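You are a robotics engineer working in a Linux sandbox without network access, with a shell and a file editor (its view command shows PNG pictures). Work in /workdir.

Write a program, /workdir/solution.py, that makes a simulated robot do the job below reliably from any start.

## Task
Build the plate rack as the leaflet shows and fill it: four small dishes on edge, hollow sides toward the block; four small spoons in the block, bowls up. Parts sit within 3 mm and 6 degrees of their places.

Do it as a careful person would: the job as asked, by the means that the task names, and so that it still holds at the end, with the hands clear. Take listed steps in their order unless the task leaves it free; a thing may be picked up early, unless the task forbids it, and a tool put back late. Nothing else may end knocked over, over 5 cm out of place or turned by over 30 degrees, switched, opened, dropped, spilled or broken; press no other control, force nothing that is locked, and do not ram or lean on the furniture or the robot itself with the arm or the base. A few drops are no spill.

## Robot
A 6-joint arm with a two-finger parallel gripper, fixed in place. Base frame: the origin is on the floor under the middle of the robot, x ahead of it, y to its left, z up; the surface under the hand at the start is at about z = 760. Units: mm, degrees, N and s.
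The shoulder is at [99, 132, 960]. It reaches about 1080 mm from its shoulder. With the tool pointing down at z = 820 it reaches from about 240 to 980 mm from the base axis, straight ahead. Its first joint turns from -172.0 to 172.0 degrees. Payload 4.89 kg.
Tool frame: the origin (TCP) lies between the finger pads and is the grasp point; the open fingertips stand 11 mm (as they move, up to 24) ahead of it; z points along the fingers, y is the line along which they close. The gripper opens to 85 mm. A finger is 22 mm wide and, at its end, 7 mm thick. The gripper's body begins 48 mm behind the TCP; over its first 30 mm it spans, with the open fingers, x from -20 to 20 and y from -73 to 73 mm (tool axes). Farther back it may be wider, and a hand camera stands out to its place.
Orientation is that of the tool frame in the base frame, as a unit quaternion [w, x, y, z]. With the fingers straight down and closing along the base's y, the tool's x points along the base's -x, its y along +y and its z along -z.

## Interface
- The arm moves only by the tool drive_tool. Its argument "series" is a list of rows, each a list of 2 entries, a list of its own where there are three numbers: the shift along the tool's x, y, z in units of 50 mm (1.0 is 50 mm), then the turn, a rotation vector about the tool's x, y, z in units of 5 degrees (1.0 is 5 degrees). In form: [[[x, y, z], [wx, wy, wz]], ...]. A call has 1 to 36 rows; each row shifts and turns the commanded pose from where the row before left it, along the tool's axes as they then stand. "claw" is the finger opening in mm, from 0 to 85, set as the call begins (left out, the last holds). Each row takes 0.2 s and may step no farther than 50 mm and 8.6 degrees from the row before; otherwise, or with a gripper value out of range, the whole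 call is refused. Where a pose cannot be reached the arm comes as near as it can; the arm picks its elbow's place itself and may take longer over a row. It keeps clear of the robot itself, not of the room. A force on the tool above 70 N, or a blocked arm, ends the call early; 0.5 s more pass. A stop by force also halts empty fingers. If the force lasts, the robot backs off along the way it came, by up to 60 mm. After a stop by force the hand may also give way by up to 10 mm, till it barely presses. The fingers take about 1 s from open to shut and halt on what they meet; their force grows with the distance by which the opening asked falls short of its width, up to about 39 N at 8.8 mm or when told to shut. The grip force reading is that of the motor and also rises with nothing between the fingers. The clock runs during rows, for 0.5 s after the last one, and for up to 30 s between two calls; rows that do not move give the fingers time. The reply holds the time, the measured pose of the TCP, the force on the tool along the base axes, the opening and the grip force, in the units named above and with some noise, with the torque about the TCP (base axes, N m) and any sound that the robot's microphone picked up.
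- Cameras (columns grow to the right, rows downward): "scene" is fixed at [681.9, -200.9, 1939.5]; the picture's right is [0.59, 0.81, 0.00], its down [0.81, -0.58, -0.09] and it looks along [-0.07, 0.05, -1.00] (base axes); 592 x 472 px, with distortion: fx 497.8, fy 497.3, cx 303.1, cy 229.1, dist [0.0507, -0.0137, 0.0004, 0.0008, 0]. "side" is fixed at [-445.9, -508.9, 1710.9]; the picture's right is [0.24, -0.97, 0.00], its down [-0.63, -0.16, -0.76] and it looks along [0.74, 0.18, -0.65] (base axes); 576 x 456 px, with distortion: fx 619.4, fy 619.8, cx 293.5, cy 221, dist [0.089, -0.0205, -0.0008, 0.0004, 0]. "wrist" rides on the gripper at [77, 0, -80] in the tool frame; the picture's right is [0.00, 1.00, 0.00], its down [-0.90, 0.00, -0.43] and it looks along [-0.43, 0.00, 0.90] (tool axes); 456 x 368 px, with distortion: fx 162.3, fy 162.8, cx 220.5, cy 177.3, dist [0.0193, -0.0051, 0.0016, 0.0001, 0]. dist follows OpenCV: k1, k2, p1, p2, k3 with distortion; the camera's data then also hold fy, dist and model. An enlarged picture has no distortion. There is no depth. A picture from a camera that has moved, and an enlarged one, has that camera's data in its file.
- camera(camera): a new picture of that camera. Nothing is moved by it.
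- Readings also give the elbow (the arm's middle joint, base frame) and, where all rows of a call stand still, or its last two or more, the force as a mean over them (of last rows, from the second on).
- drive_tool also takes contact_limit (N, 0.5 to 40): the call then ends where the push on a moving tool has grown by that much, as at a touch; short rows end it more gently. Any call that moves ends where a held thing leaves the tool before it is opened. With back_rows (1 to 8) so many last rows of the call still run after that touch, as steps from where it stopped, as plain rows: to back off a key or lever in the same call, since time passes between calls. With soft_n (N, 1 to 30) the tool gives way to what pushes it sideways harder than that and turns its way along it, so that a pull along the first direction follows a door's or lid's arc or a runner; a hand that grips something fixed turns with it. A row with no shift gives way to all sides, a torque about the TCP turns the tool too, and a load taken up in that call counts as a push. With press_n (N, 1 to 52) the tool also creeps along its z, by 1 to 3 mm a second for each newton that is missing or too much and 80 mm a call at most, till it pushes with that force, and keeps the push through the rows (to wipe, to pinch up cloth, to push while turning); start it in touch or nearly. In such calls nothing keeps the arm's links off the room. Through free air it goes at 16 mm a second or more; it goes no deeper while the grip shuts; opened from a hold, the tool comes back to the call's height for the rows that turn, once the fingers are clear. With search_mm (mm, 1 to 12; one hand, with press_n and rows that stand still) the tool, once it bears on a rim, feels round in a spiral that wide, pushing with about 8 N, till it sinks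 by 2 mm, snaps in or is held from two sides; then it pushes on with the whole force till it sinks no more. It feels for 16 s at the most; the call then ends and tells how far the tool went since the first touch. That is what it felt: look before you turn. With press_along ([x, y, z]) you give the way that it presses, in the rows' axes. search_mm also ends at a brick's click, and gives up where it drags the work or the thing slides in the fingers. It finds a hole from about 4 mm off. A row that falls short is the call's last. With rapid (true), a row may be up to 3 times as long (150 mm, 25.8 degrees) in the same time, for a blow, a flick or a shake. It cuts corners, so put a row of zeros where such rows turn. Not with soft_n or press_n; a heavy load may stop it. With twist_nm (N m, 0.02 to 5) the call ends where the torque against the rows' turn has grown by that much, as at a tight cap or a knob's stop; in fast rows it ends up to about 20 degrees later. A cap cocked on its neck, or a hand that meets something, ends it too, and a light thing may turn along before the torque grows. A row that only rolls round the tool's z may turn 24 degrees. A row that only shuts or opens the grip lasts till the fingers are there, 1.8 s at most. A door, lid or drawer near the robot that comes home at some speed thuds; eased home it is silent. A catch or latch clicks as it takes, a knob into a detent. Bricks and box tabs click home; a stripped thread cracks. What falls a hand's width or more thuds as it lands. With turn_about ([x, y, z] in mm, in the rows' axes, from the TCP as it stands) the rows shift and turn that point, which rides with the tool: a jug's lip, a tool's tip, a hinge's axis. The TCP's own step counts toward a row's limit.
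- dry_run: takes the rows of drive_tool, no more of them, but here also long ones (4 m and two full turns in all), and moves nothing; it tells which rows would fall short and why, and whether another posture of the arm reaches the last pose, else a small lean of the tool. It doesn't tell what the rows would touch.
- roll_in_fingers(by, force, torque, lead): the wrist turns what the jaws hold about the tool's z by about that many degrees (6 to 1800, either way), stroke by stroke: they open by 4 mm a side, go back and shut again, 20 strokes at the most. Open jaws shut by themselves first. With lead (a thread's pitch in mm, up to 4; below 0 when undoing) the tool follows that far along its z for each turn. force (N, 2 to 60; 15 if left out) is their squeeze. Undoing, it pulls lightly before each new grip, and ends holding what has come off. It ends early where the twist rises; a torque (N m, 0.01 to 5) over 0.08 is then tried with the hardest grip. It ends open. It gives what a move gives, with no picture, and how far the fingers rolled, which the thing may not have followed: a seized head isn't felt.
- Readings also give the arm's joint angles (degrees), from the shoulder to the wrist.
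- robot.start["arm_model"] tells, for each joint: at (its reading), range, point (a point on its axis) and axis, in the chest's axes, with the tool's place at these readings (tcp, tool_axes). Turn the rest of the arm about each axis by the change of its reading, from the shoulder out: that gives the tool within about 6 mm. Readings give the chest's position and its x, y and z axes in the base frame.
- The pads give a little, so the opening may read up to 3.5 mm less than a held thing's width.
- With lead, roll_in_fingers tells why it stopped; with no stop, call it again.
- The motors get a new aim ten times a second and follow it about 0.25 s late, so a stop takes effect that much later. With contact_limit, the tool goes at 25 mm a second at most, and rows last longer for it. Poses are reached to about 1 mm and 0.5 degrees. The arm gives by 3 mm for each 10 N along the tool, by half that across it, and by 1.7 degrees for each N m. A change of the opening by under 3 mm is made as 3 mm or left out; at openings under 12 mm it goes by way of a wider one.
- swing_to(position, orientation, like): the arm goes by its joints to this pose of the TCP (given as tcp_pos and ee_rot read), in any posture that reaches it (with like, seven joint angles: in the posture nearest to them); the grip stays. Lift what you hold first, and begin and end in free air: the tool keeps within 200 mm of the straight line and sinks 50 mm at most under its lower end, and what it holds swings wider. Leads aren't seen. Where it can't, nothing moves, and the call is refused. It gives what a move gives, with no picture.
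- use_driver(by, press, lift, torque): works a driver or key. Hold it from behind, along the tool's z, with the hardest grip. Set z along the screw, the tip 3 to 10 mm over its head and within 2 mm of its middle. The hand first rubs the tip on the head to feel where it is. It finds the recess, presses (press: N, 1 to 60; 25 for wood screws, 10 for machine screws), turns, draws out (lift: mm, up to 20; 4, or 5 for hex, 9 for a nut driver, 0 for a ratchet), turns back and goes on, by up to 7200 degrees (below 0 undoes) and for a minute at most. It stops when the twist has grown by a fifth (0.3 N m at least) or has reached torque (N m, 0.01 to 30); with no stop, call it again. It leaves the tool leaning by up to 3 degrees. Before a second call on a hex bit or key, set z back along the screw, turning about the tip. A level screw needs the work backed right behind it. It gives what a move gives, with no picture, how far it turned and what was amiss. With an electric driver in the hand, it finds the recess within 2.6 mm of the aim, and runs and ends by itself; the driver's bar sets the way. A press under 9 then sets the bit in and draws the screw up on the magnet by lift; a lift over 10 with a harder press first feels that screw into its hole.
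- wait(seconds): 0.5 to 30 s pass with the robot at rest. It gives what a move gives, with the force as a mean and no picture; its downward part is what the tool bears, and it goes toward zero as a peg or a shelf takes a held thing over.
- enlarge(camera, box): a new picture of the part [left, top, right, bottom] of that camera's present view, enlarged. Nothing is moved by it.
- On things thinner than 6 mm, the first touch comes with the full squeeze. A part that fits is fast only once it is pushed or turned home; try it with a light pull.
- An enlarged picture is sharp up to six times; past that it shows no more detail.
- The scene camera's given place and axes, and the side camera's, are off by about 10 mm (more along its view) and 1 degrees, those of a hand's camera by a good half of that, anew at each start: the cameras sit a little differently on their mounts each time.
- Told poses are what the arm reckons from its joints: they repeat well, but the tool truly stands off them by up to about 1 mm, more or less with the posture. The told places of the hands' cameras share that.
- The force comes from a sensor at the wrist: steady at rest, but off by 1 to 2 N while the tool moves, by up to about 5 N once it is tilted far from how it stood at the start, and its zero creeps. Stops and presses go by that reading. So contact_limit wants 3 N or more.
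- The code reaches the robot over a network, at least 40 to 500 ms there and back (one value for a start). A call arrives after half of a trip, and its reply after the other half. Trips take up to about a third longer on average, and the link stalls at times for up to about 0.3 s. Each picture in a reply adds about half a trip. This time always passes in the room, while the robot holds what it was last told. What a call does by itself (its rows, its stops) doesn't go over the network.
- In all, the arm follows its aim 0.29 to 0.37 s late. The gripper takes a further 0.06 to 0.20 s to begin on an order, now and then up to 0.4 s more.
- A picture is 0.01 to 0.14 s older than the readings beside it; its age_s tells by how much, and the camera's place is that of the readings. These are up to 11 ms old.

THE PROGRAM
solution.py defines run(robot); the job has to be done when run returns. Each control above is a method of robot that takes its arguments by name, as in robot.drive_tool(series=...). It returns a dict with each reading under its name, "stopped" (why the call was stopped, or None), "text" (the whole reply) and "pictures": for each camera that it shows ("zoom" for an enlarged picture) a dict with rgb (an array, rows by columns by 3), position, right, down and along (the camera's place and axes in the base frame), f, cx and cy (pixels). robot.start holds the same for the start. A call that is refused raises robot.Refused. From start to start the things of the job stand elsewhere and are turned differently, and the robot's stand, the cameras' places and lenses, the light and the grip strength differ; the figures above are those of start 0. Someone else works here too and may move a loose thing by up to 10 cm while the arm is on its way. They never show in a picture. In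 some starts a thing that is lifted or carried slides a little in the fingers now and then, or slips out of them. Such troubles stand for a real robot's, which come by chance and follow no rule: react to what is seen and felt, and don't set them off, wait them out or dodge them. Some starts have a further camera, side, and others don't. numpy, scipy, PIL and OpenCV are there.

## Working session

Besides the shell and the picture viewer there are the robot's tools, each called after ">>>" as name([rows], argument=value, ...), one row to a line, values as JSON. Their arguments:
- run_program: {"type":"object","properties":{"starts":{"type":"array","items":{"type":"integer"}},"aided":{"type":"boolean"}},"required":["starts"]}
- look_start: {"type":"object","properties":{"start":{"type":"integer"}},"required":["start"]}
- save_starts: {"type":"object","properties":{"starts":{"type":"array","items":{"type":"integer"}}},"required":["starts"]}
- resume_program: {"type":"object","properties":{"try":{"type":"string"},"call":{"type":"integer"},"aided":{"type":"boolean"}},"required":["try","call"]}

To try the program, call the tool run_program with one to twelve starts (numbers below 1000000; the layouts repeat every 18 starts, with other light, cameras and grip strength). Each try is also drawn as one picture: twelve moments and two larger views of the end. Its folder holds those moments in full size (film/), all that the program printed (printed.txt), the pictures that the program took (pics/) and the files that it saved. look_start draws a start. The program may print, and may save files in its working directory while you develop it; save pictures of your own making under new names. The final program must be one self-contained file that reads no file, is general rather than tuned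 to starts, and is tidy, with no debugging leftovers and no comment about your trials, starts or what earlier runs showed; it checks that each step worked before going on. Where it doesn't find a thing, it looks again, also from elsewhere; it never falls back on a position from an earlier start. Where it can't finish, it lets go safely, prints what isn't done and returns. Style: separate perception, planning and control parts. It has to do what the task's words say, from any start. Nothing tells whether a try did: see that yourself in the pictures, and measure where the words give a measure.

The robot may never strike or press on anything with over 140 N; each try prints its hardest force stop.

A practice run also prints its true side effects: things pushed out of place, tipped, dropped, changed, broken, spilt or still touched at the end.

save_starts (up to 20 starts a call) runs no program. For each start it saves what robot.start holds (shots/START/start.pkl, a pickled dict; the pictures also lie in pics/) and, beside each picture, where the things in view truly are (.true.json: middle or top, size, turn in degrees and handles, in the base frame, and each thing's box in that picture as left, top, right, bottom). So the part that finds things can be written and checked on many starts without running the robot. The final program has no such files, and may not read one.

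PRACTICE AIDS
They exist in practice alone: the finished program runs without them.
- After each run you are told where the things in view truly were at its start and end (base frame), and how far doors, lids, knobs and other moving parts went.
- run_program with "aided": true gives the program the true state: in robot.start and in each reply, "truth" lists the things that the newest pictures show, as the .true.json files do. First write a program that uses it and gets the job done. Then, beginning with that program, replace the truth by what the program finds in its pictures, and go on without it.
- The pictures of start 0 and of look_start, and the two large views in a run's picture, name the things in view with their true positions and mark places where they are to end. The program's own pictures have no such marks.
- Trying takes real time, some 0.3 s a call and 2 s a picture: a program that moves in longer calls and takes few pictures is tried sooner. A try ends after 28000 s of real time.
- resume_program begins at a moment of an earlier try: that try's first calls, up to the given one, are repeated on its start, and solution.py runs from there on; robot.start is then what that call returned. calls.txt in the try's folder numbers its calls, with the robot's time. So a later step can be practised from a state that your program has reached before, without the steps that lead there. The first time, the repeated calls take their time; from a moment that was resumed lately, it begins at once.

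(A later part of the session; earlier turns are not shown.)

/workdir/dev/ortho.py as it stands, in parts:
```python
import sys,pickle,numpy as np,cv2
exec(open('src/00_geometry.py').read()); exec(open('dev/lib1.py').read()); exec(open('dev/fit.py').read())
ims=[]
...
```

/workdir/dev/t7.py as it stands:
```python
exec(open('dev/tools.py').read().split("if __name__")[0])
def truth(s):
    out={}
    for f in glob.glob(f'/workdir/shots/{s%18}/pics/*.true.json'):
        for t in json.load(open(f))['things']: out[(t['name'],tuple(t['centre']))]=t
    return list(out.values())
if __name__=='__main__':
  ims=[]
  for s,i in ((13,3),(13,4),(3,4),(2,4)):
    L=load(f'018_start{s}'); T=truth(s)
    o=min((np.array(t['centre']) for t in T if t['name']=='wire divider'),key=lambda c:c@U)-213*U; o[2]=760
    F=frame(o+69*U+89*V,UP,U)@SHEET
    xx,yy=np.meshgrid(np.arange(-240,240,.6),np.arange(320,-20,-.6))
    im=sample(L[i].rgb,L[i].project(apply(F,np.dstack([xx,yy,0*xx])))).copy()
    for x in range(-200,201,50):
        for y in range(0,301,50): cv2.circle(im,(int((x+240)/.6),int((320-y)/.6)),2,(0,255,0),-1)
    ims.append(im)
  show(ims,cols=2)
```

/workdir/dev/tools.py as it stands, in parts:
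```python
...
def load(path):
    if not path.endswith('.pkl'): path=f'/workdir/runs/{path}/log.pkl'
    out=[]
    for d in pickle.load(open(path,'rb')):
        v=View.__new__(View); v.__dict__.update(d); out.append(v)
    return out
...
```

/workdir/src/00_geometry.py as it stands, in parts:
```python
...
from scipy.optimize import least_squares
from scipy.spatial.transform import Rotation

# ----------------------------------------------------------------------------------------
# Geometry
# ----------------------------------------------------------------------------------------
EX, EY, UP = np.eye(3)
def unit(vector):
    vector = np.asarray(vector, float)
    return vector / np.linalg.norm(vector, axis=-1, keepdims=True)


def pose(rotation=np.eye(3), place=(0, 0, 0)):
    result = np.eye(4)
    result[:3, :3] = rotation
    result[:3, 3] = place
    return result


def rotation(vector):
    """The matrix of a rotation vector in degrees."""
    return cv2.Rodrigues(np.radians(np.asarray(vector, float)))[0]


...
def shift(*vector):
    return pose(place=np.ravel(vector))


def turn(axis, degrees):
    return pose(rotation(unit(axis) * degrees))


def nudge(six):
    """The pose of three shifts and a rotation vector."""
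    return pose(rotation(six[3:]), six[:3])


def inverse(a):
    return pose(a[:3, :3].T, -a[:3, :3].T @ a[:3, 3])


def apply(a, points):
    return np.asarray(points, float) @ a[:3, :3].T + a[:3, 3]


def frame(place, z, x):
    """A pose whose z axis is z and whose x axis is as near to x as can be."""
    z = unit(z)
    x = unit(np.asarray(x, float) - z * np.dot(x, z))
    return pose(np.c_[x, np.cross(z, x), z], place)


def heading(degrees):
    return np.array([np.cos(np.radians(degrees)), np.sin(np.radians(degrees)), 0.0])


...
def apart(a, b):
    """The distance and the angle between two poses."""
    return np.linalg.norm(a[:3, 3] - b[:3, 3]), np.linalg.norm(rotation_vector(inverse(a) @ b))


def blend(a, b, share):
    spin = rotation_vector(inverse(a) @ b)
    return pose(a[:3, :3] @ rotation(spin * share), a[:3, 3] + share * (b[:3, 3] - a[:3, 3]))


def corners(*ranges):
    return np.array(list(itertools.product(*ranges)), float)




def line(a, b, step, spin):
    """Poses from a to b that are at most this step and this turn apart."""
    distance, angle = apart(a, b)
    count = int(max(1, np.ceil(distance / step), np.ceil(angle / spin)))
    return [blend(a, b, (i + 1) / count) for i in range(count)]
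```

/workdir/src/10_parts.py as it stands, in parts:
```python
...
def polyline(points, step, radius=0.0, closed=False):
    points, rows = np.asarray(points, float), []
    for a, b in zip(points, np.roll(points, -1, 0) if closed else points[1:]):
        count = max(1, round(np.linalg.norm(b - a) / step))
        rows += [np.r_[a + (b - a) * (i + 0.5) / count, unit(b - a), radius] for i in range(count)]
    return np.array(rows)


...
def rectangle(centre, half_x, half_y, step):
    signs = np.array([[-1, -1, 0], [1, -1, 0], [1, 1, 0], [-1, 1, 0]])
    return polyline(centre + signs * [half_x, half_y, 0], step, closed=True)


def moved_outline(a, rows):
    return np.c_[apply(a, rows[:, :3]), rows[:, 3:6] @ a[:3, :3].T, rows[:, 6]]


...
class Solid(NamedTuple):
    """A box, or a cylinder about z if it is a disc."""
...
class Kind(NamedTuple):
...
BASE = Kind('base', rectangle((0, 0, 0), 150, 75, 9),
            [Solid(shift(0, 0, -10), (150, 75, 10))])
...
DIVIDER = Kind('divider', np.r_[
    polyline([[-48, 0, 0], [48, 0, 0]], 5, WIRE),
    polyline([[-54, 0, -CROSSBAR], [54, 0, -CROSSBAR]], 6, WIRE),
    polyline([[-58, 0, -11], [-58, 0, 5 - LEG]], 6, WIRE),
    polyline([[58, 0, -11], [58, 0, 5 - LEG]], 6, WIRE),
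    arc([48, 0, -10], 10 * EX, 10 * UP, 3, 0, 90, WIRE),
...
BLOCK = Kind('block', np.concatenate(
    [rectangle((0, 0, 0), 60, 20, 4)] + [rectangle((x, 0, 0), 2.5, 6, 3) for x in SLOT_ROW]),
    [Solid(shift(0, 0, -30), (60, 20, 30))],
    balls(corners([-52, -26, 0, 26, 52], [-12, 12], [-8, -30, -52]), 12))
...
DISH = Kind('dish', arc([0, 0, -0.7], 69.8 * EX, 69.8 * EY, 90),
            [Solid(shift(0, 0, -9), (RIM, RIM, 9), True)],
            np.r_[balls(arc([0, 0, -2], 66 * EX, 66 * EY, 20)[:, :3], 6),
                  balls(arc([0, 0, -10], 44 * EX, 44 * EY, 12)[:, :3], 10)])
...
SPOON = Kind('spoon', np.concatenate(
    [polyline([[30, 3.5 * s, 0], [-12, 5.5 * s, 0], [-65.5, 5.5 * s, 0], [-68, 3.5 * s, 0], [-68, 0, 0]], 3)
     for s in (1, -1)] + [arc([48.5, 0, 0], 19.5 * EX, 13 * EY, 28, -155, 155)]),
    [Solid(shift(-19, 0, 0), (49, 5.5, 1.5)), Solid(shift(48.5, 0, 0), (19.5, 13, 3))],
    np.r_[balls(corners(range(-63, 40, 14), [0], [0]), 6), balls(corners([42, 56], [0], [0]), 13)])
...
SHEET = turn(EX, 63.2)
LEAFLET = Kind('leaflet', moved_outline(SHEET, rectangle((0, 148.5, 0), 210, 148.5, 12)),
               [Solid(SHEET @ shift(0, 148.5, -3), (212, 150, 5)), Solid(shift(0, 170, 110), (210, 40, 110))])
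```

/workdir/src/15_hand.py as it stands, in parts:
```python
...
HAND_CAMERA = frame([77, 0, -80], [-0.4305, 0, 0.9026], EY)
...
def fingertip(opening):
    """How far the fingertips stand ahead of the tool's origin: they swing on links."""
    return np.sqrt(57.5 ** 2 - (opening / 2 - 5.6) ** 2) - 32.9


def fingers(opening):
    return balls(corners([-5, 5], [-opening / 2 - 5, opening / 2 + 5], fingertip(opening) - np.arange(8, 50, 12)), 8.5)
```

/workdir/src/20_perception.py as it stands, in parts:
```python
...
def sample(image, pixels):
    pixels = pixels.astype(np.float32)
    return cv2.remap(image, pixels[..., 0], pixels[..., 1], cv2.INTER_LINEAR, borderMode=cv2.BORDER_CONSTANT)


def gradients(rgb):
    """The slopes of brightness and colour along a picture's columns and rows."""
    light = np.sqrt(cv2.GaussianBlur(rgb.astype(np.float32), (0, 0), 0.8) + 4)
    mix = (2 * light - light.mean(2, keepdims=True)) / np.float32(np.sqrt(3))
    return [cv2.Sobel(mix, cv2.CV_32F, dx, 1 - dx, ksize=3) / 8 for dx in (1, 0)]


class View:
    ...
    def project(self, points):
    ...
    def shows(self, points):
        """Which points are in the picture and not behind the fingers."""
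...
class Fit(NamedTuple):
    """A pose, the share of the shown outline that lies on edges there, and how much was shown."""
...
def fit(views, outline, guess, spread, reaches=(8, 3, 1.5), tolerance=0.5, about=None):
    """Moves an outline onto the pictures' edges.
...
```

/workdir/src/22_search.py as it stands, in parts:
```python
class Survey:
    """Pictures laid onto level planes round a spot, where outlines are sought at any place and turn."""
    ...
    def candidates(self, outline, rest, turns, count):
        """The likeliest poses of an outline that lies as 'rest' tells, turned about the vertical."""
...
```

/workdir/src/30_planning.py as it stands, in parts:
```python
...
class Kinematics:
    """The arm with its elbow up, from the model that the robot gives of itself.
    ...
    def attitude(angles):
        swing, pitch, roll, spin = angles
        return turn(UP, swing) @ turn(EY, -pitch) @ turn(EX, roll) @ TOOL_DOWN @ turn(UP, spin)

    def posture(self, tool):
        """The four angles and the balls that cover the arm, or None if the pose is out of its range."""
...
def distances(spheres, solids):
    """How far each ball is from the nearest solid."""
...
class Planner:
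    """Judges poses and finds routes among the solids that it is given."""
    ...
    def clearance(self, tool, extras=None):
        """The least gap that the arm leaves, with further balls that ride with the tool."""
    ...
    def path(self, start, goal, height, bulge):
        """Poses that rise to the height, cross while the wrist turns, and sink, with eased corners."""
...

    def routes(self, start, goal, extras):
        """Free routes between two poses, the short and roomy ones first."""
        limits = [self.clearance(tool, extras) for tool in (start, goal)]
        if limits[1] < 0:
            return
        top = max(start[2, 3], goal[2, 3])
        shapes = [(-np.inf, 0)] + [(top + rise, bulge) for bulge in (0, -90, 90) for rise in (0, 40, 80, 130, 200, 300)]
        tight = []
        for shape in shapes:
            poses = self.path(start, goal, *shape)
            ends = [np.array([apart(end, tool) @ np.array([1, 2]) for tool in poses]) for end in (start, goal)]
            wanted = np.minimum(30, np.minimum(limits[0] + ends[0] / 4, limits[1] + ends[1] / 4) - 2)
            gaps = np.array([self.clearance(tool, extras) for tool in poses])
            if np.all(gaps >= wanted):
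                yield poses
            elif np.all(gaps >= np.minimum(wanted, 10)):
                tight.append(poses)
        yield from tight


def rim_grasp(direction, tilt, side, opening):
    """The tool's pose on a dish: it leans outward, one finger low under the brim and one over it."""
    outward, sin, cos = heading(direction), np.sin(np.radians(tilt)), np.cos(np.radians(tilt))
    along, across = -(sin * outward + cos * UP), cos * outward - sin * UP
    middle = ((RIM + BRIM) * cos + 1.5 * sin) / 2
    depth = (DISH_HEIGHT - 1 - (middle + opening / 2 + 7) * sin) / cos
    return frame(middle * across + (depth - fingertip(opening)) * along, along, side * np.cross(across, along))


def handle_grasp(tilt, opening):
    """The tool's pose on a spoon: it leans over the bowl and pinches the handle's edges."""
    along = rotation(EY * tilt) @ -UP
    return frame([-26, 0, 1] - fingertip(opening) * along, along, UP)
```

View /workdir/pics/a.png

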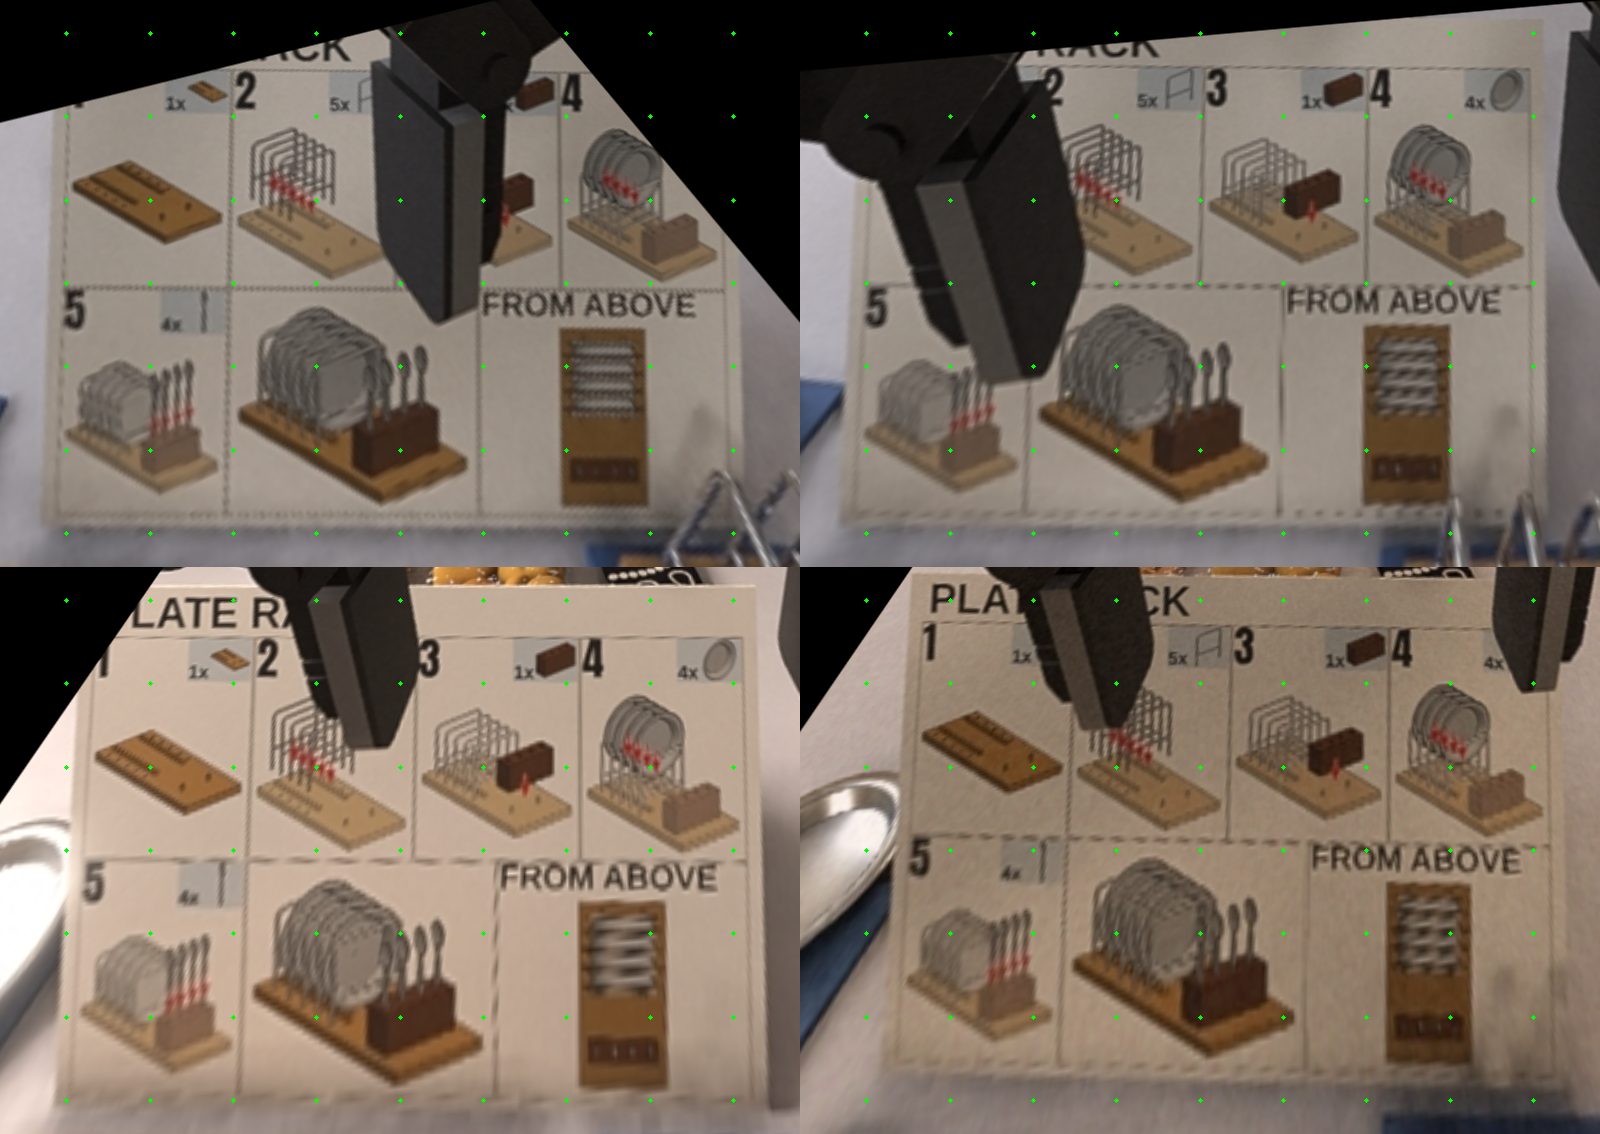

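```bash
cd /workdir && python3 - <<'E'
s=open('src/10_parts.py').read()
s=s.replace("""LEAFLET = Kind('leaflet', moved_outline(SHEET, rectangle((0, 148.5, 0), 210, 148.5, 12)),
""","""LEAFLET = Kind('leaflet', moved_outline(SHEET, np.concatenate(
    [rectangle((0, 148.5, 0), 210, 148.5, 12), rectangle((125.5, 64, 0), 25.5, 52, 6)]
    + [polyline([[-202, y, 0], [202, y, 0]], 12) for y in (139, 267)])),
""")
open('src/10_parts.py','w').write(s)
E
cat > dev/t8.py <<'E'
exec(open('dev/t7.py').read().split("if __name__=='__main__':\n  ims")[0])
for s in (13,3,2,9):
    L=load(f'018_start{s}'); T=truth(s)
    o=min((np.array(t['centre']) for t in T if t['name']=='wire divider'),key=lambda c:c@U)-213*U; o[2]=760
    T.append(dict(name='leaf',centre=o+69*U+89*V))
    S=Survey(L,o,680); print('start',s)
    for kind,name,z,turns,n,sp in [(BASE,'plate rack base',780,range(0,180,3),3,[4,4,3,0,0,2]),(LEAFLET,'leaf',760,range(0,360,3),3,[20,5,5,0,0,2]),(DIVIDER,'wire divider',894,range(0,180,5),9,[5,4,3,3,1,2]),(BLOCK,'spoon block',824,range(0,180,5),4,[4,4,4,4,4,3]),(DISH,'small steel dish',786,[0],7,[3,3,3,4,4,0]),(SPOON,'small steel spoon',780,range(0,360,5),8,[4,3,3,0,2,3])]:
        t0=time.time(); c=S.candidates(kind.outline,shift(0,0,z),turns,n); t1=time.time(); out=[]
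        for q,P in c:
            vs=[v for v in L if v.shows(apply(P,kind.outline[:,:3])).mean()>.5]
            f=fit(vs,kind.outline,P,sp,(10,6,4),1.5) if vs else Fit(P,0,0)
            d=min(np.linalg.norm(f.pose[:2,3]-t['centre'][:2]) for t in T if t['name']==name)
            out.append('%.2f/%.2f(%d) d%d'%(q,f.quality,len(vs),d))
        print('  ',kind.name,'%.1f %.1f'%(t1-t0,time.time()-t1),' | '.join(out))
E
python3 dev/t8.py
```

```text
start 13
   base 0.9 0.3 0.90/0.72(5) d4 | 0.60/0.51(5) d52 | 0.59/0.57(4) d281
   leaflet 5.0 0.1 0.41/0.00(0) d472 | 0.40/0.29(2) d380 | 0.40/0.31(1) d388
   divider 0.9 0.4 0.84/0.63(4) d0 | 0.81/0.63(4) d2 | 0.81/0.63(4) d1 | 0.80/0.95(1) d801 | 0.79/0.49(4) d69 | 0.79/0.62(4) d2 | 0.77/0.73(1) d342 | 0.76/0.65(4) d1 | 0.75/0.77(1) d304
   block 0.5 0.4 0.62/0.80(4) d2 | 0.39/0.42(4) d133 | 0.38/0.56(4) d32 | 0.38/0.50(4) d146
   dish 0.2 0.4 0.91/0.60(4) d5 | 0.90/0.73(4) d6 | 0.86/0.66(4) d7 | 0.34/0.35(5) d567 | 0.33/0.32(4) d345 | 0.33/0.37(5) d601 | 0.31/0.25(4) d717
   spoon 0.6 0.5 0.82/0.79(4) d4 | 0.78/0.77(4) d4 | 0.73/0.73(5) d4 | 0.72/0.73(5) d3 | 0.65/0.41(4) d476 | 0.65/0.46(2) d845 | 0.64/0.34(1) d316 | 0.64/0.40(4) d457
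start 3
   base 0.8 0.3 0.91/0.68(5) d6 | 0.63/0.59(5) d29 | 0.63/0.53(5) d27
   leaflet 4.8 0.0 0.49/0.00(0) d339 | 0.49/0.00(0) d350 | 0.48/0.11(1) d368
   divider 1.0 0.5 0.88/0.61(5) d8 | 0.85/0.64(4) d7 | 0.84/0.65(4) d7 | 0.84/0.62(4) d6 | 0.82/0.48(1) d814 | 0.81/0.58(4) d181 | 0.79/0.57(4) d143 | 0.78/0.61(4) d8 | 0.72/0.16(1) d111
   block 0.4 0.3 0.44/0.50(5) d211 | 0.42/0.56(4) d180 | 0.35/0.22(1) d595 | 0.32/0.50(4) d147
   dish 0.2 0.5 0.91/0.69(4) d7 | 0.85/0.61(4) d8 | 0.84/0.72(4) d7 | 0.68/0.51(3) d15 | 0.41/0.39(4) d499 | 0.35/0.30(5) d502 | 0.34/0.24(4) d722
   spoon 0.7 0.5 0.68/0.83(4) d6 | 0.68/0.49(5) d327 | 0.68/0.47(5) d414 | 0.67/0.48(5) d453 | 0.67/0.63(1) d1129 | 0.66/0.45(5) d214 | 0.66/0.38(3) d809 | 0.66/0.52(1) d1113
start 2
   base 0.7 0.2 0.90/0.73(4) d4 | 0.58/0.52(4) d32 | 0.56/0.32(4) d342
   leaflet 5.0 0.1 0.42/0.00(0) d342 | 0.42/0.21(1) d365 | 0.40/0.21(1) d385
   divider 0.7 0.4 0.82/0.62(4) d2 | 0.79/0.60(4) d6 | 0.78/0.65(4) d5 | 0.78/0.61(4) d5 | 0.76/0.59(4) d6 | 0.72/0.84(1) d339 | 0.72/0.20(3) d189 | 0.72/0.47(1) d820 | 0.71/0.34(4) d187
   block 0.5 0.2 0.53/0.86(1) d5 | 0.36/0.33(2) d38 | 0.35/0.48(4) d138 | 0.34/0.23(2) d31
   dish 0.2 0.4 0.89/0.73(4) d4 | 0.87/0.75(4) d5 | 0.79/0.83(2) d11 | 0.70/0.70(4) d7 | 0.34/0.33(4) d511 | 0.30/0.26(4) d682 | 0.30/0.35(5) d559
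   spoon 0.5 0.5 0.74/0.82(4) d5 | 0.71/0.81(4) d4 | 0.68/0.78(4) d4 | 0.65/0.77(5) d4 | 0.65/0.35(1) d344 | 0.61/0.36(3) d815 | 0.60/0.43(5) d471 | 0.60/0.45(5) d450
start 9
   base 0.6 0.2 0.62/0.50(5) d3 | 0.55/0.47(4) d253 | 0.53/0.43(4) d252
   leaflet 4.1 0.3 0.47/0.39(3) d494 | 0.47/0.35(3) d555 | 0.46/0.44(3) d23
   divider 0.8 0.4 0.75/0.48(4) d186 | 0.75/0.38(5) d162 | 0.74/0.45(1) d510 | 0.72/0.48(1) d516 | 0.71/0.41(3) d602 | 0.71/0.50(4) d3 | 0.71/0.32(4) d259 | 0.70/0.34(4) d219 | 0.69/0.37(3) d644
   block 0.5 0.4 0.45/0.49(5) d322 | 0.40/0.47(4) d357 | 0.39/0.44(4) d74 | 0.35/0.42(4) d292
   dish 0.2 0.3 0.82/0.61(3) d5 | 0.74/0.55(4) d3 | 0.59/0.82(1) d8 | 0.44/0.29(4) d34 | 0.39/0.39(1) d33 | 0.37/0.27(4) d318 | 0.37/0.24(5) d212
   spoon 0.6 0.4 0.63/0.35(3) d796 | 0.61/0.41(4) d333 | 0.61/0.31(4) d608 | 0.60/0.43(1) d1025 | 0.59/0.42(4) d365 | 0.59/0.26(4) d566 | 0.59/0.37(3) d915 | 0.58/0.46(1) d336
```

```bash
cd /workdir && python3 dev/tools.py 017_start6 1.3 6 13 20 21 27 7
```

```text
(no output)
```

View /workdir/pics/a.png

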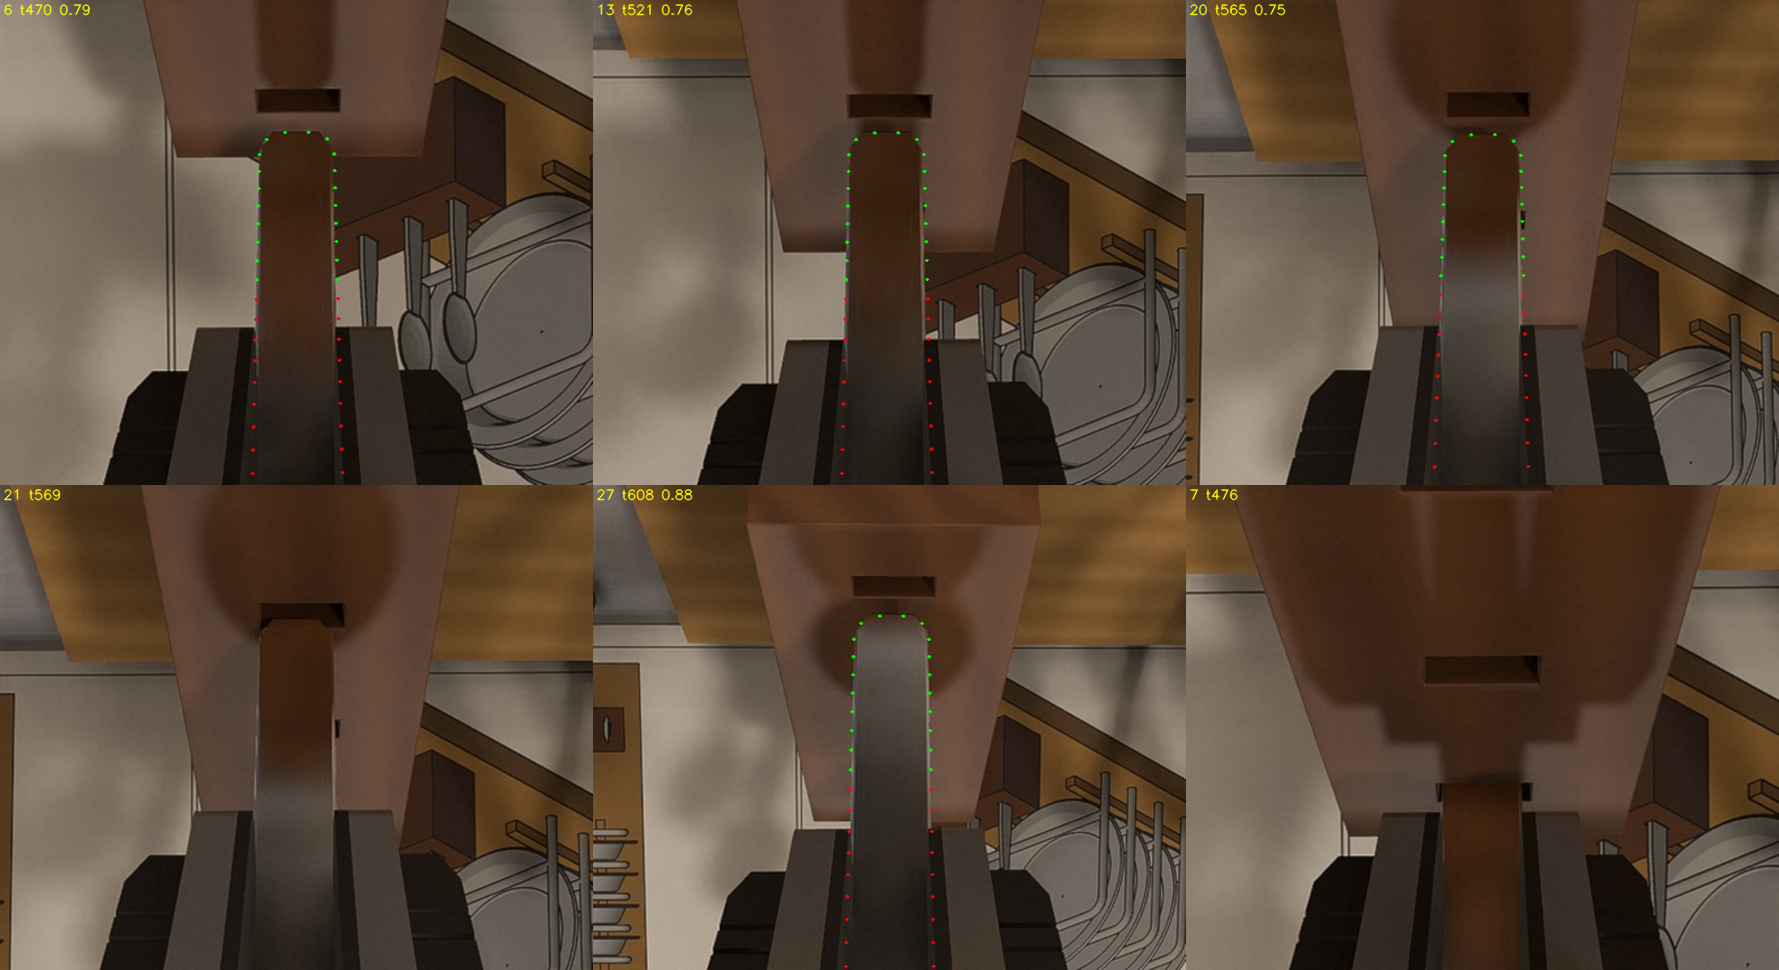

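```bash
cd /workdir && cat > dev/t9.py <<'E'
exec(open('dev/tools.py').read().split("if __name__")[0])
st=pickle.load(open('shots/0/start.pkl','rb')); kin=Kinematics(st)
placed=lambda kind,T:[s._replace(pose=T@s.pose) for s in kind.solids]
for u0 in (-106,-7,93):
  for v0 in (550,600,700):
    o=(u0-213)*U+v0*V+[0,0,760]; B=frame(o+[0,0,20]+(-20*V if v0==550 else 0),UP,U)
    bot=Planner(kin,[Solid(shift(o+625*U+151*V+125*UP),(40,40,125),True)]); leaf=Planner(kin,placed(LEAFLET,frame(o+69*U+89*V,UP,U)))
    rest=Planner(kin,[Solid(shift(0,0,668),(3000,3000,100)),Solid(B@shift(-65,0,70),(66,71,71))]+placed(BLOCK,B@shift(90,0,60)@turn(UP,90))+leaf.solids)
    print(u0,v0,end=' ')
    for t in (35,40,45,50,55,60):
        G=handle_grasp(t,19); S=lambda u:frame(o+u*U-46*V+19*UP,UP,V)@G
        print('|',t,'bot %4.0f leaf %3.0f put %4.0f'%(bot.clearance(S(469)),leaf.clearance(S(373)),min(rest.clearance(frame(B[:3,3]+90*U+v*V+(60+68-32)*UP,-V,UP)@G) for v in (-45,45))),end='')
    print()
E
python3 dev/t9.py
```

```text
-106 550 | 35 bot   70 leaf  75 put    7| 40 bot   68 leaf  74 put   12| 45 bot   67 leaf  68 put   18| 50 bot   66 leaf  56 put   18| 55 bot   55 leaf  50 put   18| 60 bot   35 leaf  48 put   19
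-106 600 | 35 bot   73 leaf  76 put    7| 40 bot   72 leaf  75 put   12| 45 bot   71 leaf  68 put   18| 50 bot   70 leaf  56 put   18| 55 bot   50 leaf  50 put   18| 60 bot   30 leaf  48 put   19
-106 700 | 35 bot   74 leaf  77 put    7| 40 bot   73 leaf  76 put   12| 45 bot   72 leaf  68 put   18| 50 bot   64 leaf  56 put   18| 55 bot   41 leaf  50 put   18| 60 bot   21 leaf  48 put   19
-7 550 | 35 bot   58 leaf  70 put -inf| 40 bot   55 leaf  68 put -inf| 45 bot   53 leaf  66 put   18| 50 bot   51 leaf  56 put   18| 55 bot   50 leaf  50 put   18| 60 bot   50 leaf  46 put   19
-7 600 | 35 bot   62 leaf  73 put    7| 40 bot   60 leaf  72 put   12| 45 bot   57 leaf  68 put   18| 50 bot   56 leaf  56 put   18| 55 bot   55 leaf  50 put   18| 60 bot   49 leaf  47 put   19
-7 700 | 35 bot   69 leaf  74 put    7| 40 bot   67 leaf  73 put   12| 45 bot   64 leaf  68 put   18| 50 bot   57 leaf  56 put   18| 55 bot   50 leaf  50 put   18| 60 bot   37 leaf  48 put   19
93 550 | 35 bot   50 leaf  58 put -inf| 40 bot   45 leaf  55 put -inf| 45 bot   42 leaf  53 put -inf| 50 bot   39 leaf  51 put   18| 55 bot   37 leaf  50 put   18| 60 bot   36 leaf  43 put   19
93 600 | 35 bot   53 leaf  62 put    7| 40 bot   49 leaf  59 put   12| 45 bot   46 leaf  57 put   18| 50 bot   44 leaf  55 put   18| 55 bot   42 leaf  50 put   18| 60 bot   35 leaf  44 put   19
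93 700 | 35 bot   60 leaf  69 put    7| 40 bot   57 leaf  66 put   12| 45 bot   51 leaf  64 put   18| 50 bot   42 leaf  56 put   18| 55 bot -inf leaf  50 put   18| 60 bot -inf leaf  36 put   19
```

```bash
cd /workdir && python3 - <<'E'
s=open('src/00_geometry.py').read()
s=s.replace("float)\n\n\n\n\ndef line","float)\n\n\ndef line")
open('src/00_geometry.py','w').write(s)
E
cat > src/10_parts.py <<'E'


# ----------------------------------------------------------------------------------------
# The parts: their outlines, their bulk and their places on the rack
# ----------------------------------------------------------------------------------------
# An outline has one row for each spot on an edge: place, direction, and a wire's radius.


def polyline(points, step, radius=0.0, closed=False):
    points, rows = np.asarray(points, float), []
    for a, b in zip(points, np.roll(points, -1, 0) if closed else points[1:]):
        count = max(1, round(np.linalg.norm(b - a) / step))
        rows += [np.r_[a + (b - a) * (i + 0.5) / count, unit(b - a), radius] for i in range(count)]
    return np.array(rows)


def arc(centre, first, second, count, begin=0, end=360, radius=0.0):
    """Part of the ellipse with the half axes first and second."""
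    angles = np.radians(begin + (np.arange(count) + 0.5) / count * (end - begin))[:, None]
    cos, sin = np.cos(angles), np.sin(angles)
    return np.c_[centre + cos * first + sin * second, unit(cos * second - sin * first), np.full(count, radius)]


def rectangle(centre, half_x, half_y, step):
    signs = np.array([[-1, -1, 0], [1, -1, 0], [1, 1, 0], [-1, 1, 0]])
    return polyline(centre + signs * [half_x, half_y, 0], step, closed=True)


def moved_outline(a, rows):
    return np.c_[apply(a, rows[:, :3]), rows[:, 3:6] @ a[:3, :3].T, rows[:, 6]]


def balls(points, radius):
    return np.c_[points, np.full(len(points), float(radius))]


def beads(a, b, count, radius):
    return balls(np.linspace(a, b, count), radius)


def moved_balls(a, spheres):
    return np.c_[apply(a, spheres[:, :3]), spheres[:, 3]]


class Solid(NamedTuple):
    """A box, or a cylinder about z if it is a disc."""
    pose: np.ndarray
    half: tuple
    disc: bool = False


class Kind:
    """A kind of thing: its outline, solids for when it stands, and balls for when it is carried."""

    def __init__(self, name, outline, solids, spheres=None, twin=None):
        self.name, self.outline, self.solids, self.balls = name, outline, solids, spheres
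        self.twins = [np.eye(4)] if twin is None else [np.eye(4), turn(twin, 180)]
        self.middle = (outline[:, :3].min(0) + outline[:, :3].max(0)) / 2

    def hull(self, where, margin=0.0):
        """The corners of a box round a thing of this kind."""
        points = self.outline[:, :3]
        return apply(where, corners(*zip(points.min(0) - margin, points.max(0) + margin)))

    def bulk(self, where):
        return [solid._replace(pose=where @ solid.pose) for solid in self.solids]


# The base: origin in the middle of its top, x toward the dowels.
BASE_HEIGHT, HOLE_RADIUS, HOLE_DEPTH, DOWEL_X, DOWEL_HEIGHT = 20, 3.2, 14, 90, 12
DIVIDER_ROW = (-125, -95, -65, -35, -5)
HOLES = np.array([[x, y, 0.0] for y in (-58, 58) for x in DIVIDER_ROW])
BASE_EDGE = rectangle((0, 0, 0), 150, 75, 9)
BASE = Kind('base', np.concatenate([BASE_EDGE] + [arc(at, HOLE_RADIUS * EX, HOLE_RADIUS * EY, 8) for at in HOLES]),
            [Solid(shift(0, 0, -6), (150, 75, 14))])

# A divider: origin in the middle of its top bar, x along the bar, legs down.
WIRE, LEG, CROSSBAR = 2.8, 127, 78
DIVIDER = Kind('divider', np.r_[
    polyline([[-48, 0, 0], [48, 0, 0]], 5, WIRE),
    polyline([[-54, 0, -CROSSBAR], [54, 0, -CROSSBAR]], 6, WIRE),
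    polyline([[-58, 0, -11], [-58, 0, 5 - LEG]], 6, WIRE),
    polyline([[58, 0, -11], [58, 0, 5 - LEG]], 6, WIRE),
    arc([48, 0, -10], 10 * EX, 10 * UP, 3, 0, 90, WIRE),
    arc([-48, 0, -10], 10 * EX, 10 * UP, 3, 90, 180, WIRE)],
    [Solid(shift(0, 0, -62), (61, 3, 65))],
    balls(corners([-58, -29, 0, 29, 58], [0], [0, -25, -50, -75, -100, -122]), 5), UP)
SOCKETS = Solid(shift(0, 0, -118), (70, 18, 10))

# The block: origin in the middle of its top, x along its row of slots.
BLOCK_HEIGHT, BLOCK_WIDTH, SLOT_DEPTH = 60, 40, 44
SLOT_ROW = (-45, -15, 15, 45)
BLOCK = Kind('block', np.concatenate(
    [rectangle((0, 0, 0), 60, 20, 4)] + [rectangle((x, 0, 0), 2.5, 6.3, 3) for x in SLOT_ROW]),
    [Solid(shift(0, 0, -30), (60, 20, 30))],
    balls(corners([-52, -26, 0, 26, 52], [-12, 12], [-8, -30, -52]), 12), UP)

# A dish: origin in the middle of its rim, z out of the hollow.
RIM, BRIM, FLOOR, DISH_HEIGHT = 70.5, 58.5, 51, 18
DISH = Kind('dish', arc([0, 0, -0.7], 69.8 * EX, 69.8 * EY, 90),
            [Solid(shift(0, 0, -9), (RIM, RIM, 9), True)],
            np.r_[balls(arc([0, 0, -2], 66 * EX, 66 * EY, 20)[:, :3], 6),
                  balls(arc([0, 0, -10], 44 * EX, 44 * EY, 12)[:, :3], 10)])

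# A spoon: origin in its middle, x toward the bowl, z across its flat.
SPOON_END, HANDLE_WIDTH = 68, 11
SPOON = Kind('spoon', np.concatenate(
    [polyline([[30, 3.5 * s, 1], [-12, 5.5 * s, 1], [-65.5, 5.5 * s, 1], [-68, 3.5 * s, 1], [-68, 0, 1]], 3)
     for s in (1, -1)] + [arc([48.5, 0, 0], 19.5 * EX, 13 * EY, 28, -155, 155)]),
    [Solid(shift(-19, 0, 0), (49, 5.5, 1.5)), Solid(shift(48.5, 0, 0), (19.5, 13, 3))],
    np.r_[balls(corners(range(-63, 40, 14), [0], [0]), 6), balls(corners([42, 56], [0], [0]), 13)], EX)

# The leaflet on its stand: origin in the middle of its foot, x to its right, y toward its back.
SHEET, LEAFLET_HEIGHT = turn(EX, 63.2), 266
LEAFLET = Kind('leaflet', moved_outline(SHEET, np.concatenate(
    [rectangle((0, 148.5, 0), 210, 148.5, 12), rectangle((125.5, 64, 0), 25.5, 52, 6)]
    + [polyline([[-202, y, 0], [202, y, 0]], 12) for y in (139, 267)])),
    [Solid(SHEET @ shift(0, 148.5, -3), (214, 151, 6)), Solid(shift(0, 170, 110), (210, 40, 110))])


class Place:
    """Where on the base the leaflet wants a part."""

    def __init__(self, kind, where):
        self.kind, self.pose = kind, where


# The leaflet's steps, in their order.
STEPS = [
    [Place(DIVIDER, frame([x, 0, LEG - HOLE_DEPTH], UP, EY)) for x in DIVIDER_ROW],
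    [Place(BLOCK, frame([DOWEL_X, 0, BLOCK_HEIGHT], UP, EY))],
    [Place(DISH, frame([x + 22.7, 0, RIM], EX, UP)) for x in DIVIDER_ROW[:-1]],
    [Place(SPOON, frame([DOWEL_X, y, BLOCK_HEIGHT - SLOT_DEPTH + SPOON_END], EY, UP)) for y in SLOT_ROW]]
E
cat > src/22_search.py <<'E'


class Survey:
    """Pictures laid onto level planes round a spot, where outlines are sought at any place and turn."""

    CELL = 2.5

    def __init__(self, views, centre, radius):
        self.views, self.spectra = views, {}
        self.count = fft.next_fast_len(int(2 * radius / self.CELL))
        self.corner = np.asarray(centre[:2], float) - self.count * self.CELL / 2

    def spectrum(self, height):
        """The transform of the edges on one plane, as complex numbers with twice their direction."""
        if height not in self.spectra:
            few = self.count // 6
            steps = ((np.arange(few) + 0.5) * self.count / few - 0.5) * self.CELL
            x, y = np.meshgrid(self.corner[0] + steps, self.corner[1] + steps)
            points = np.dstack([x, y, np.full_like(x, height)])
            total, cover = np.zeros((self.count, self.count), np.complex64), 0.15
            for view in self.views:
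                squareness = unit(view.eye[:3, 3] - points)[..., 2]
                pixels, weight = (cv2.resize(a.astype(np.float32), total.shape)
                                  for a in (view.project(points), view.shows(points) * squareness ** 3))
                slope_x, slope_y = gradients(sample(view.rgb, pixels))
                field = (slope_x + 1j * slope_y) ** 2 @ np.ones(3, np.float32)
                total += weight * field / (np.abs(field) + 0.03)
                cover += weight
            self.spectra[height] = fft.fft2(total / cover)
        return self.spectra[height]

    def candidates(self, outline, rest, turns, count):
        """The likeliest poses of an outline that lies as 'rest' tells, turned about the vertical.

        Edges that run on beyond the outline's ends count against it.
        """
        rows = moved_outline(rest, outline)
        rows = rows[np.abs(rows[:, 5]) < 0.3]
        heights = np.round(np.round((rows[:, 2] - rest[2, 3]) / 12) * 12 + rest[2, 3])
        length, scores = np.ptp(rows[:, 0]) + 8, []
        for degrees in turns:
            product = 0
            for height in np.unique(heights):
                template = np.zeros((self.count, self.count), np.complex64)
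                for offset, weight in ((0, 1), (length, -0.25), (-length, -0.25)):
                    layer = moved_outline(turn(UP, degrees) @ shift(offset, 0, 0), rows[heights == height])
                    cells = np.round(layer[:, :2] / self.CELL).astype(int) % self.count
                    np.add.at(template, (cells[:, 1], cells[:, 0]), weight * (layer[:, 4] - 1j * layer[:, 3]) ** 2)
                product = product + self.spectrum(height) * fft.fft2(template).conj()
            scores.append(fft.ifft2(product).real)
        scores = np.array(scores)
        best = scores.max(0)
        peaks = np.argwhere(best == ndimage.maximum_filter(best, 9))
        peaks = peaks[np.argsort(-best[tuple(peaks.T)])[:count]]
        return [shift(*self.corner + self.CELL * np.array([column, row]), 0)
                @ turn(UP, turns[scores[:, row, column].argmax()]) @ rest for row, column in peaks]


class Lie(NamedTuple):
    """A way to lie on the table: the pose above it, the turns to try, and how loosely the pose holds."""
    pose: np.ndarray
    turns: range
    spread: tuple


LIES = {
    BASE: [Lie(shift(0, 0, BASE_HEIGHT), range(0, 180, 3), (4, 4, 0, 0, 0, 2))],
    LEAFLET: [Lie(np.eye(4), range(-180, 180, 4), (15, 4, 0, 0, 0, 2))],
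    DIVIDER: [Lie(shift(0, 0, 134), range(0, 180, 5), (5, 4, 3, 3, 1, 2))],
    BLOCK: [Lie(shift(0, 0, 64), range(0, 180, 5), (4, 4, 4, 4, 4, 3))],
    DISH: [Lie(shift(0, 0, 25), range(1), (3, 3, 3, 4, 4, 0))],
    SPOON: [Lie(shift(0, 0, 19), range(0, 360, 5), (4, 3, 3, 0, 2, 3))]}


def find(survey, kind, table, count):
    """The best fits of a kind of thing in a survey, the surest first, none of them twice."""
    results = []
    for lie in LIES[kind]:
        for guess in survey.candidates(kind.outline, shift(0, 0, table) @ lie.pose, lie.turns, 2 * count + 6):
            points = apply(guess, kind.outline[:, :3])
            views = [view for view in survey.views if view.shows(points).mean() > 0.3]
            if views:
                result = fit(views, kind.outline, guess, lie.spread, (10, 5, 3), 1.2)
                results.append(result._replace(quality=result.quality / (1 + 0.15 * len(points) / max(result.shown, 1))))
    found, room = [], 0.7 * np.ptp(kind.outline[:, 1]) + 8
    for result in sorted(results, key=lambda result: -result.quality):
        if all(np.linalg.norm(result.pose[:2, 3] - other.pose[:2, 3]) > room for other in found):
            found.append(result)
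    return found


def hole_sightings(view, base):
    """Those of the base's holes that show near their places, and their middles in the picture."""
    steps = np.linspace(-12, 12, 69)
    patch = np.dstack([*np.meshgrid(steps, steps), np.zeros((69, 69))])
    holes, pixels = [], []
    for hole in HOLES:
        if not view.shows(apply(base, hole + corners([-7, 7], [-7, 7], [0]))).all():
            continue
        red = sample(view.rgb[..., 0].astype(np.float32), view.project(apply(base, hole + patch)))
        dark = np.clip((0.85 - red / max(np.median(red), 1)) / 0.35, 0, 1)
        middle = np.zeros(3)
        for radius in (8, 6, 5, 5):
            weight = dark * (np.linalg.norm(patch - middle, axis=2) < radius)
            middle = np.einsum('ij,ijk->k', weight, patch) / (weight.sum() + 1e-9)
        if 0.5 < weight.sum() * (steps[1] - steps[0]) ** 2 / (np.pi * HOLE_RADIUS ** 2) < 1.7:
            holes.append(hole)
            pixels.append(view.project(apply(base, hole + middle)))
    return np.array(holes), np.array(pixels)


def find_base(survey, table):
    """The base, turned the way that its holes tell, or None."""
    for result in find(survey, BASE, table, 1)[:4]:
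        for where in (result.pose, result.pose @ turn(UP, 180)):
            if max(len(hole_sightings(view, where)[0]) for view in survey.views) >= 7:
                return where
    return None


def calibrate(sightings, base):
    """The camera's mount and the base's pose that explain the holes in several views, and the error left."""
    def poses(state):
        return HAND_CAMERA @ nudge(state[:6]), base @ nudge([*state[6:9], 0, 0, state[9]])

    def errors(state):
        mount, where = poses(state)
        parts = [state[:6] / [30, 30, 30, 5, 5, 5]]
        for view, holes, pixels in sightings:
            view.eye = view.tool @ mount
            distance = np.linalg.norm(view.eye[:3, 3] - apply(where, holes.mean(0)))
            parts.append(((view.project(apply(where, holes)) - pixels) * distance / view.focal).ravel())
        return np.concatenate(parts)

    state = least_squares(errors, least_squares(errors, np.zeros(10)).x, loss='soft_l1', f_scale=0.3).x
    return *poses(state), np.percentile(np.abs(errors(state)), 90)
E
python3 - <<'E'
s=open('/workdir/src/30_planning.py').read()
s=s[:s.index("    def routes(self")]
s+='''    def routes(self, start, goal, extras):
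        """Free routes between two poses, the short and roomy ones first."""
        limits = [max(self.clearance(tool, extras), -20) for tool in (start, goal)]
        if limits[1] < -2:
            return
        top = max(start[2, 3], goal[2, 3])
        shapes = [(-np.inf, 0)] + [(top + rise, bulge) for bulge in (0, -90, 90) for rise in (0, 40, 80, 130, 200, 300)]
        tight = []
        for shape in shapes:
            poses = self.path(start, goal, *shape)
            checked = poses + [blend(a, b, 0.5) for a, b in zip([start] + poses, poses)]
            wanted = np.full(len(checked), 30.0)
            for end, limit in zip((start, goal), limits):
                aside = [np.hypot(*(tool - end)[:2, 3]) + 2 * apart(end, tool)[1] for tool in checked]
                wanted = np.minimum(wanted, limit + np.array(aside) / 4 - 2)
            gaps = np.array([self.clearance(tool, extras) for tool in checked])
            if np.all(gaps >= wanted):
                yield poses
            elif np.all(gaps >= np.minimum(wanted, 10)):
                tight.append((np.min(gaps - wanted), poses))
        for _, poses in sorted(tight, key=lambda entry: -entry[0]):
            yield poses

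    def viewpoints(self, mount, target, distance, top, extras, sight=-UP):
        """Pairs of poses that see the target from two sides, the nearest to the wish first."""
        slants = [(0, 0)] + [(degrees, way) for degrees in (20, 40) for way in range(0, 360, 45)]
        wishes = itertools.product((0, 180, 45, -45, 90, -90, 135, -135), slants)
        for spin, (degrees, way) in sorted(wishes, key=lambda wish: min(abs(wish[0]), 190 - abs(wish[0])) + 3 * wish[1][0]):
            middle = turn(heading(way), degrees) @ frame([0, 0, 0], sight, top) @ turn(UP, spin)
            pair = [view_pose(mount, target, distance, middle @ turn(EX, side)) for side in (14, -14)]
            if all(self.clearance(tool, extras) > 22 for tool in pair):
                yield pair


def view_pose(mount, target, distance, attitude):
    """The tool's pose that shows the target clear of the fingers, along the attitude's z."""
    axes = (attitude @ turn(EY, 6))[:3, :3]
    return pose(axes, target - distance * attitude[:3, 2] - axes @ mount[:3, 3])


class Thing:
    def __init__(self, kind, where):
        self.kind, self.pose = kind, where

    @property
    def middle(self):
        return apply(self.pose, self.kind.middle)


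class Bench:
    """What is known of the table: the base with the parts on it, the leaflet, and the loose things."""

    def __init__(self):
        self.table, self.base, self.leaflet = TABLE, None, None
        self.built, self.loose, self.fixtures = {}, [], []

    def missing(self, kind):
        return sum(place.kind is kind and place not in self.built for step in STEPS for place in step)

    def things(self, without=None):
        """The solids of all that stands up from the table."""
        if self.leaflet is None:
            return [Solid(shift(0, 0, self.table), (3000, 3000, LEAFLET_HEIGHT + 10))]
        solids = BASE.bulk(self.base) + LEAFLET.bulk(self.leaflet) + self.outskirts()
        for place, where in self.built.items():
            solids += place.kind.bulk(self.base @ where)
        return solids + [solid for thing in self.loose if thing is not without for solid in thing.kind.bulk(thing.pose)]

    def outskirts(self):
        """The table behind the leaflet and beyond the ends of the row of parts counts as cluttered."""
        row = [apply(inverse(self.leaflet), thing.middle)[0] for thing in self.loose] + [-350, 350]
        return [Solid(self.leaflet @ shift(x, y, 0), (500, 500, LEAFLET_HEIGHT))
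                for x, y in ((min(row) - 650, 470), (max(row) + 615, 470), (0, 790))]

    def solids(self, without=None):
        boards = Solid(shift(0, 0, self.table - 92), (3000, 3000, 100))
        return [boards] + self.fixtures + self.things(without)


class Grasp(NamedTuple):
    """The tool's pose on a thing, the thing's pose in the tool once it is lifted, and what speaks against it."""
    tool: np.ndarray
    held: np.ndarray
    opening: float
    cost: float


def firm_grasp(tool, opening, cost):
    return Grasp(tool, inverse(tool), opening, cost)


def divider_grasps(where):
    """On the top bar, leaning so that the camera sees the legs from the side."""
    for lean, pitch, way in itertools.product((20, -20), (0, 20, -20), (EX, -EX)):
        tool = turn(EX, lean) @ frame([0, 0, 0], -UP, way) @ turn(EY, pitch) @ shift(0, 0, -6)
        yield firm_grasp(tool, 20, abs(pitch) / 3)


def block_grasps(where):
    for pitch, offset, way in itertools.product((0, 20, -20), (0, 25, -25), (EX, -EX)):
        tool = frame([offset, 0, -4], -UP, way) @ turn(EY, pitch)
        yield firm_grasp(tool, 58, abs(pitch) / 4 + abs(offset) / 4)


def dish_grasps(where, tilt=48, opening=16):
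    """Leaning outward, one finger low under the brim and one over it; the brim then turns flat to the pads."""
    sin, cos = np.sin(np.radians(tilt)), np.cos(np.radians(tilt))
    middle = ((RIM + BRIM) * cos + 1.5 * sin) / 2
    depth = (DISH_HEIGHT - 1 - (middle + opening / 2 + 7) * sin) / cos
    for direction, side in itertools.product(range(0, 360, 12), (1, -1)):
        outward = heading(direction)
        along, across = -(sin * outward + cos * UP), cos * outward - sin * UP
        tool = frame(middle * across + (depth - fingertip(opening)) * along, along, side * np.cross(across, along))
        held = frame([0, -side, fingertip(2) + BRIM + 0.5], -side * EY, -UP)
        yield Grasp(tool, held, opening, -20 * (where[2, :3] @ outward))


def spoon_grasps(where, opening=19):
    """Leaning over the bowl, on the edges of the handle."""
    for tilt in (50, 55, 45, 60):
        along = rotation(EY * tilt) @ -UP
        tool = frame([-19, 0, 1] - fingertip(opening) * along, along, UP)
        yield firm_grasp(tool, opening, abs(tilt - 52) / 2)


GRASPS = {DIVIDER: divider_grasps, BLOCK: block_grasps, DISH: dish_grasps, SPOON: spoon_grasps}


def rate_delivery(planner, goal, held, opening):
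    """The room that the arm has while it sets a held thing into the goal."""
    tool = goal @ inverse(held)
    return min(planner.clearance(shift(0, 0, 20) @ tool, fingers(opening)) + 10,
               planner.clearance(tool) + 8, planner.clearance(shift(0, 0, 130) @ tool))


def plan_grasps(kinematics, bench, thing, place):
    """The grasps with which the thing can be brought to the place, as (merit, grasp, its pose on the base)."""
    planner, things, plans = Planner(kinematics, bench.solids(thing)), bench.things(thing), []
    for grasp in GRASPS[thing.kind](thing.pose):
        tool = thing.pose @ grasp.tool
        room = min(planner.clearance(tool) + 8, planner.clearance(tool @ shift(0, 0, -40)),
                   planner.clearance(shift(0, 0, 130) @ tool),
                   2 * distances(moved_balls(tool, fingers(grasp.opening)), things).min() + 16)
        for twin in place.kind.twins if room > 4 else []:
            goal = bench.base @ place.pose @ twin
            least = min(room, rate_delivery(planner, goal, grasp.held, grasp.opening), 28)
            if least > 4:
                first, last = (kinematics.posture(end)[0][1:] for end in (tool, goal @ inverse(grasp.held)))
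                effort = np.abs(last - first).sum() / 50 + (abs(first[2]) + abs(last[2])) / 100
                plans.append((least - effort - grasp.cost, grasp, place.pose @ twin))
    return sorted(plans, key=lambda plan: -plan[0])
'''
open('/workdir/src/30_planning.py','w').write(s)
s=open('/workdir/src/00_geometry.py').read()
s=s.replace("from scipy.spatial.transform import Rotation\n","from scipy.spatial.transform import Rotation\n\nTABLE = 760\n")
open('/workdir/src/00_geometry.py','w').write(s)
E
sed -n 1,200p dev/e7.py | head -5 >/dev/null; python3 -c "
exec(open('dev/tools.py').read().split('if __name__')[0]); print(fingertip(2)+BRIM+.5)"
```

```text
83.41570465413471
```

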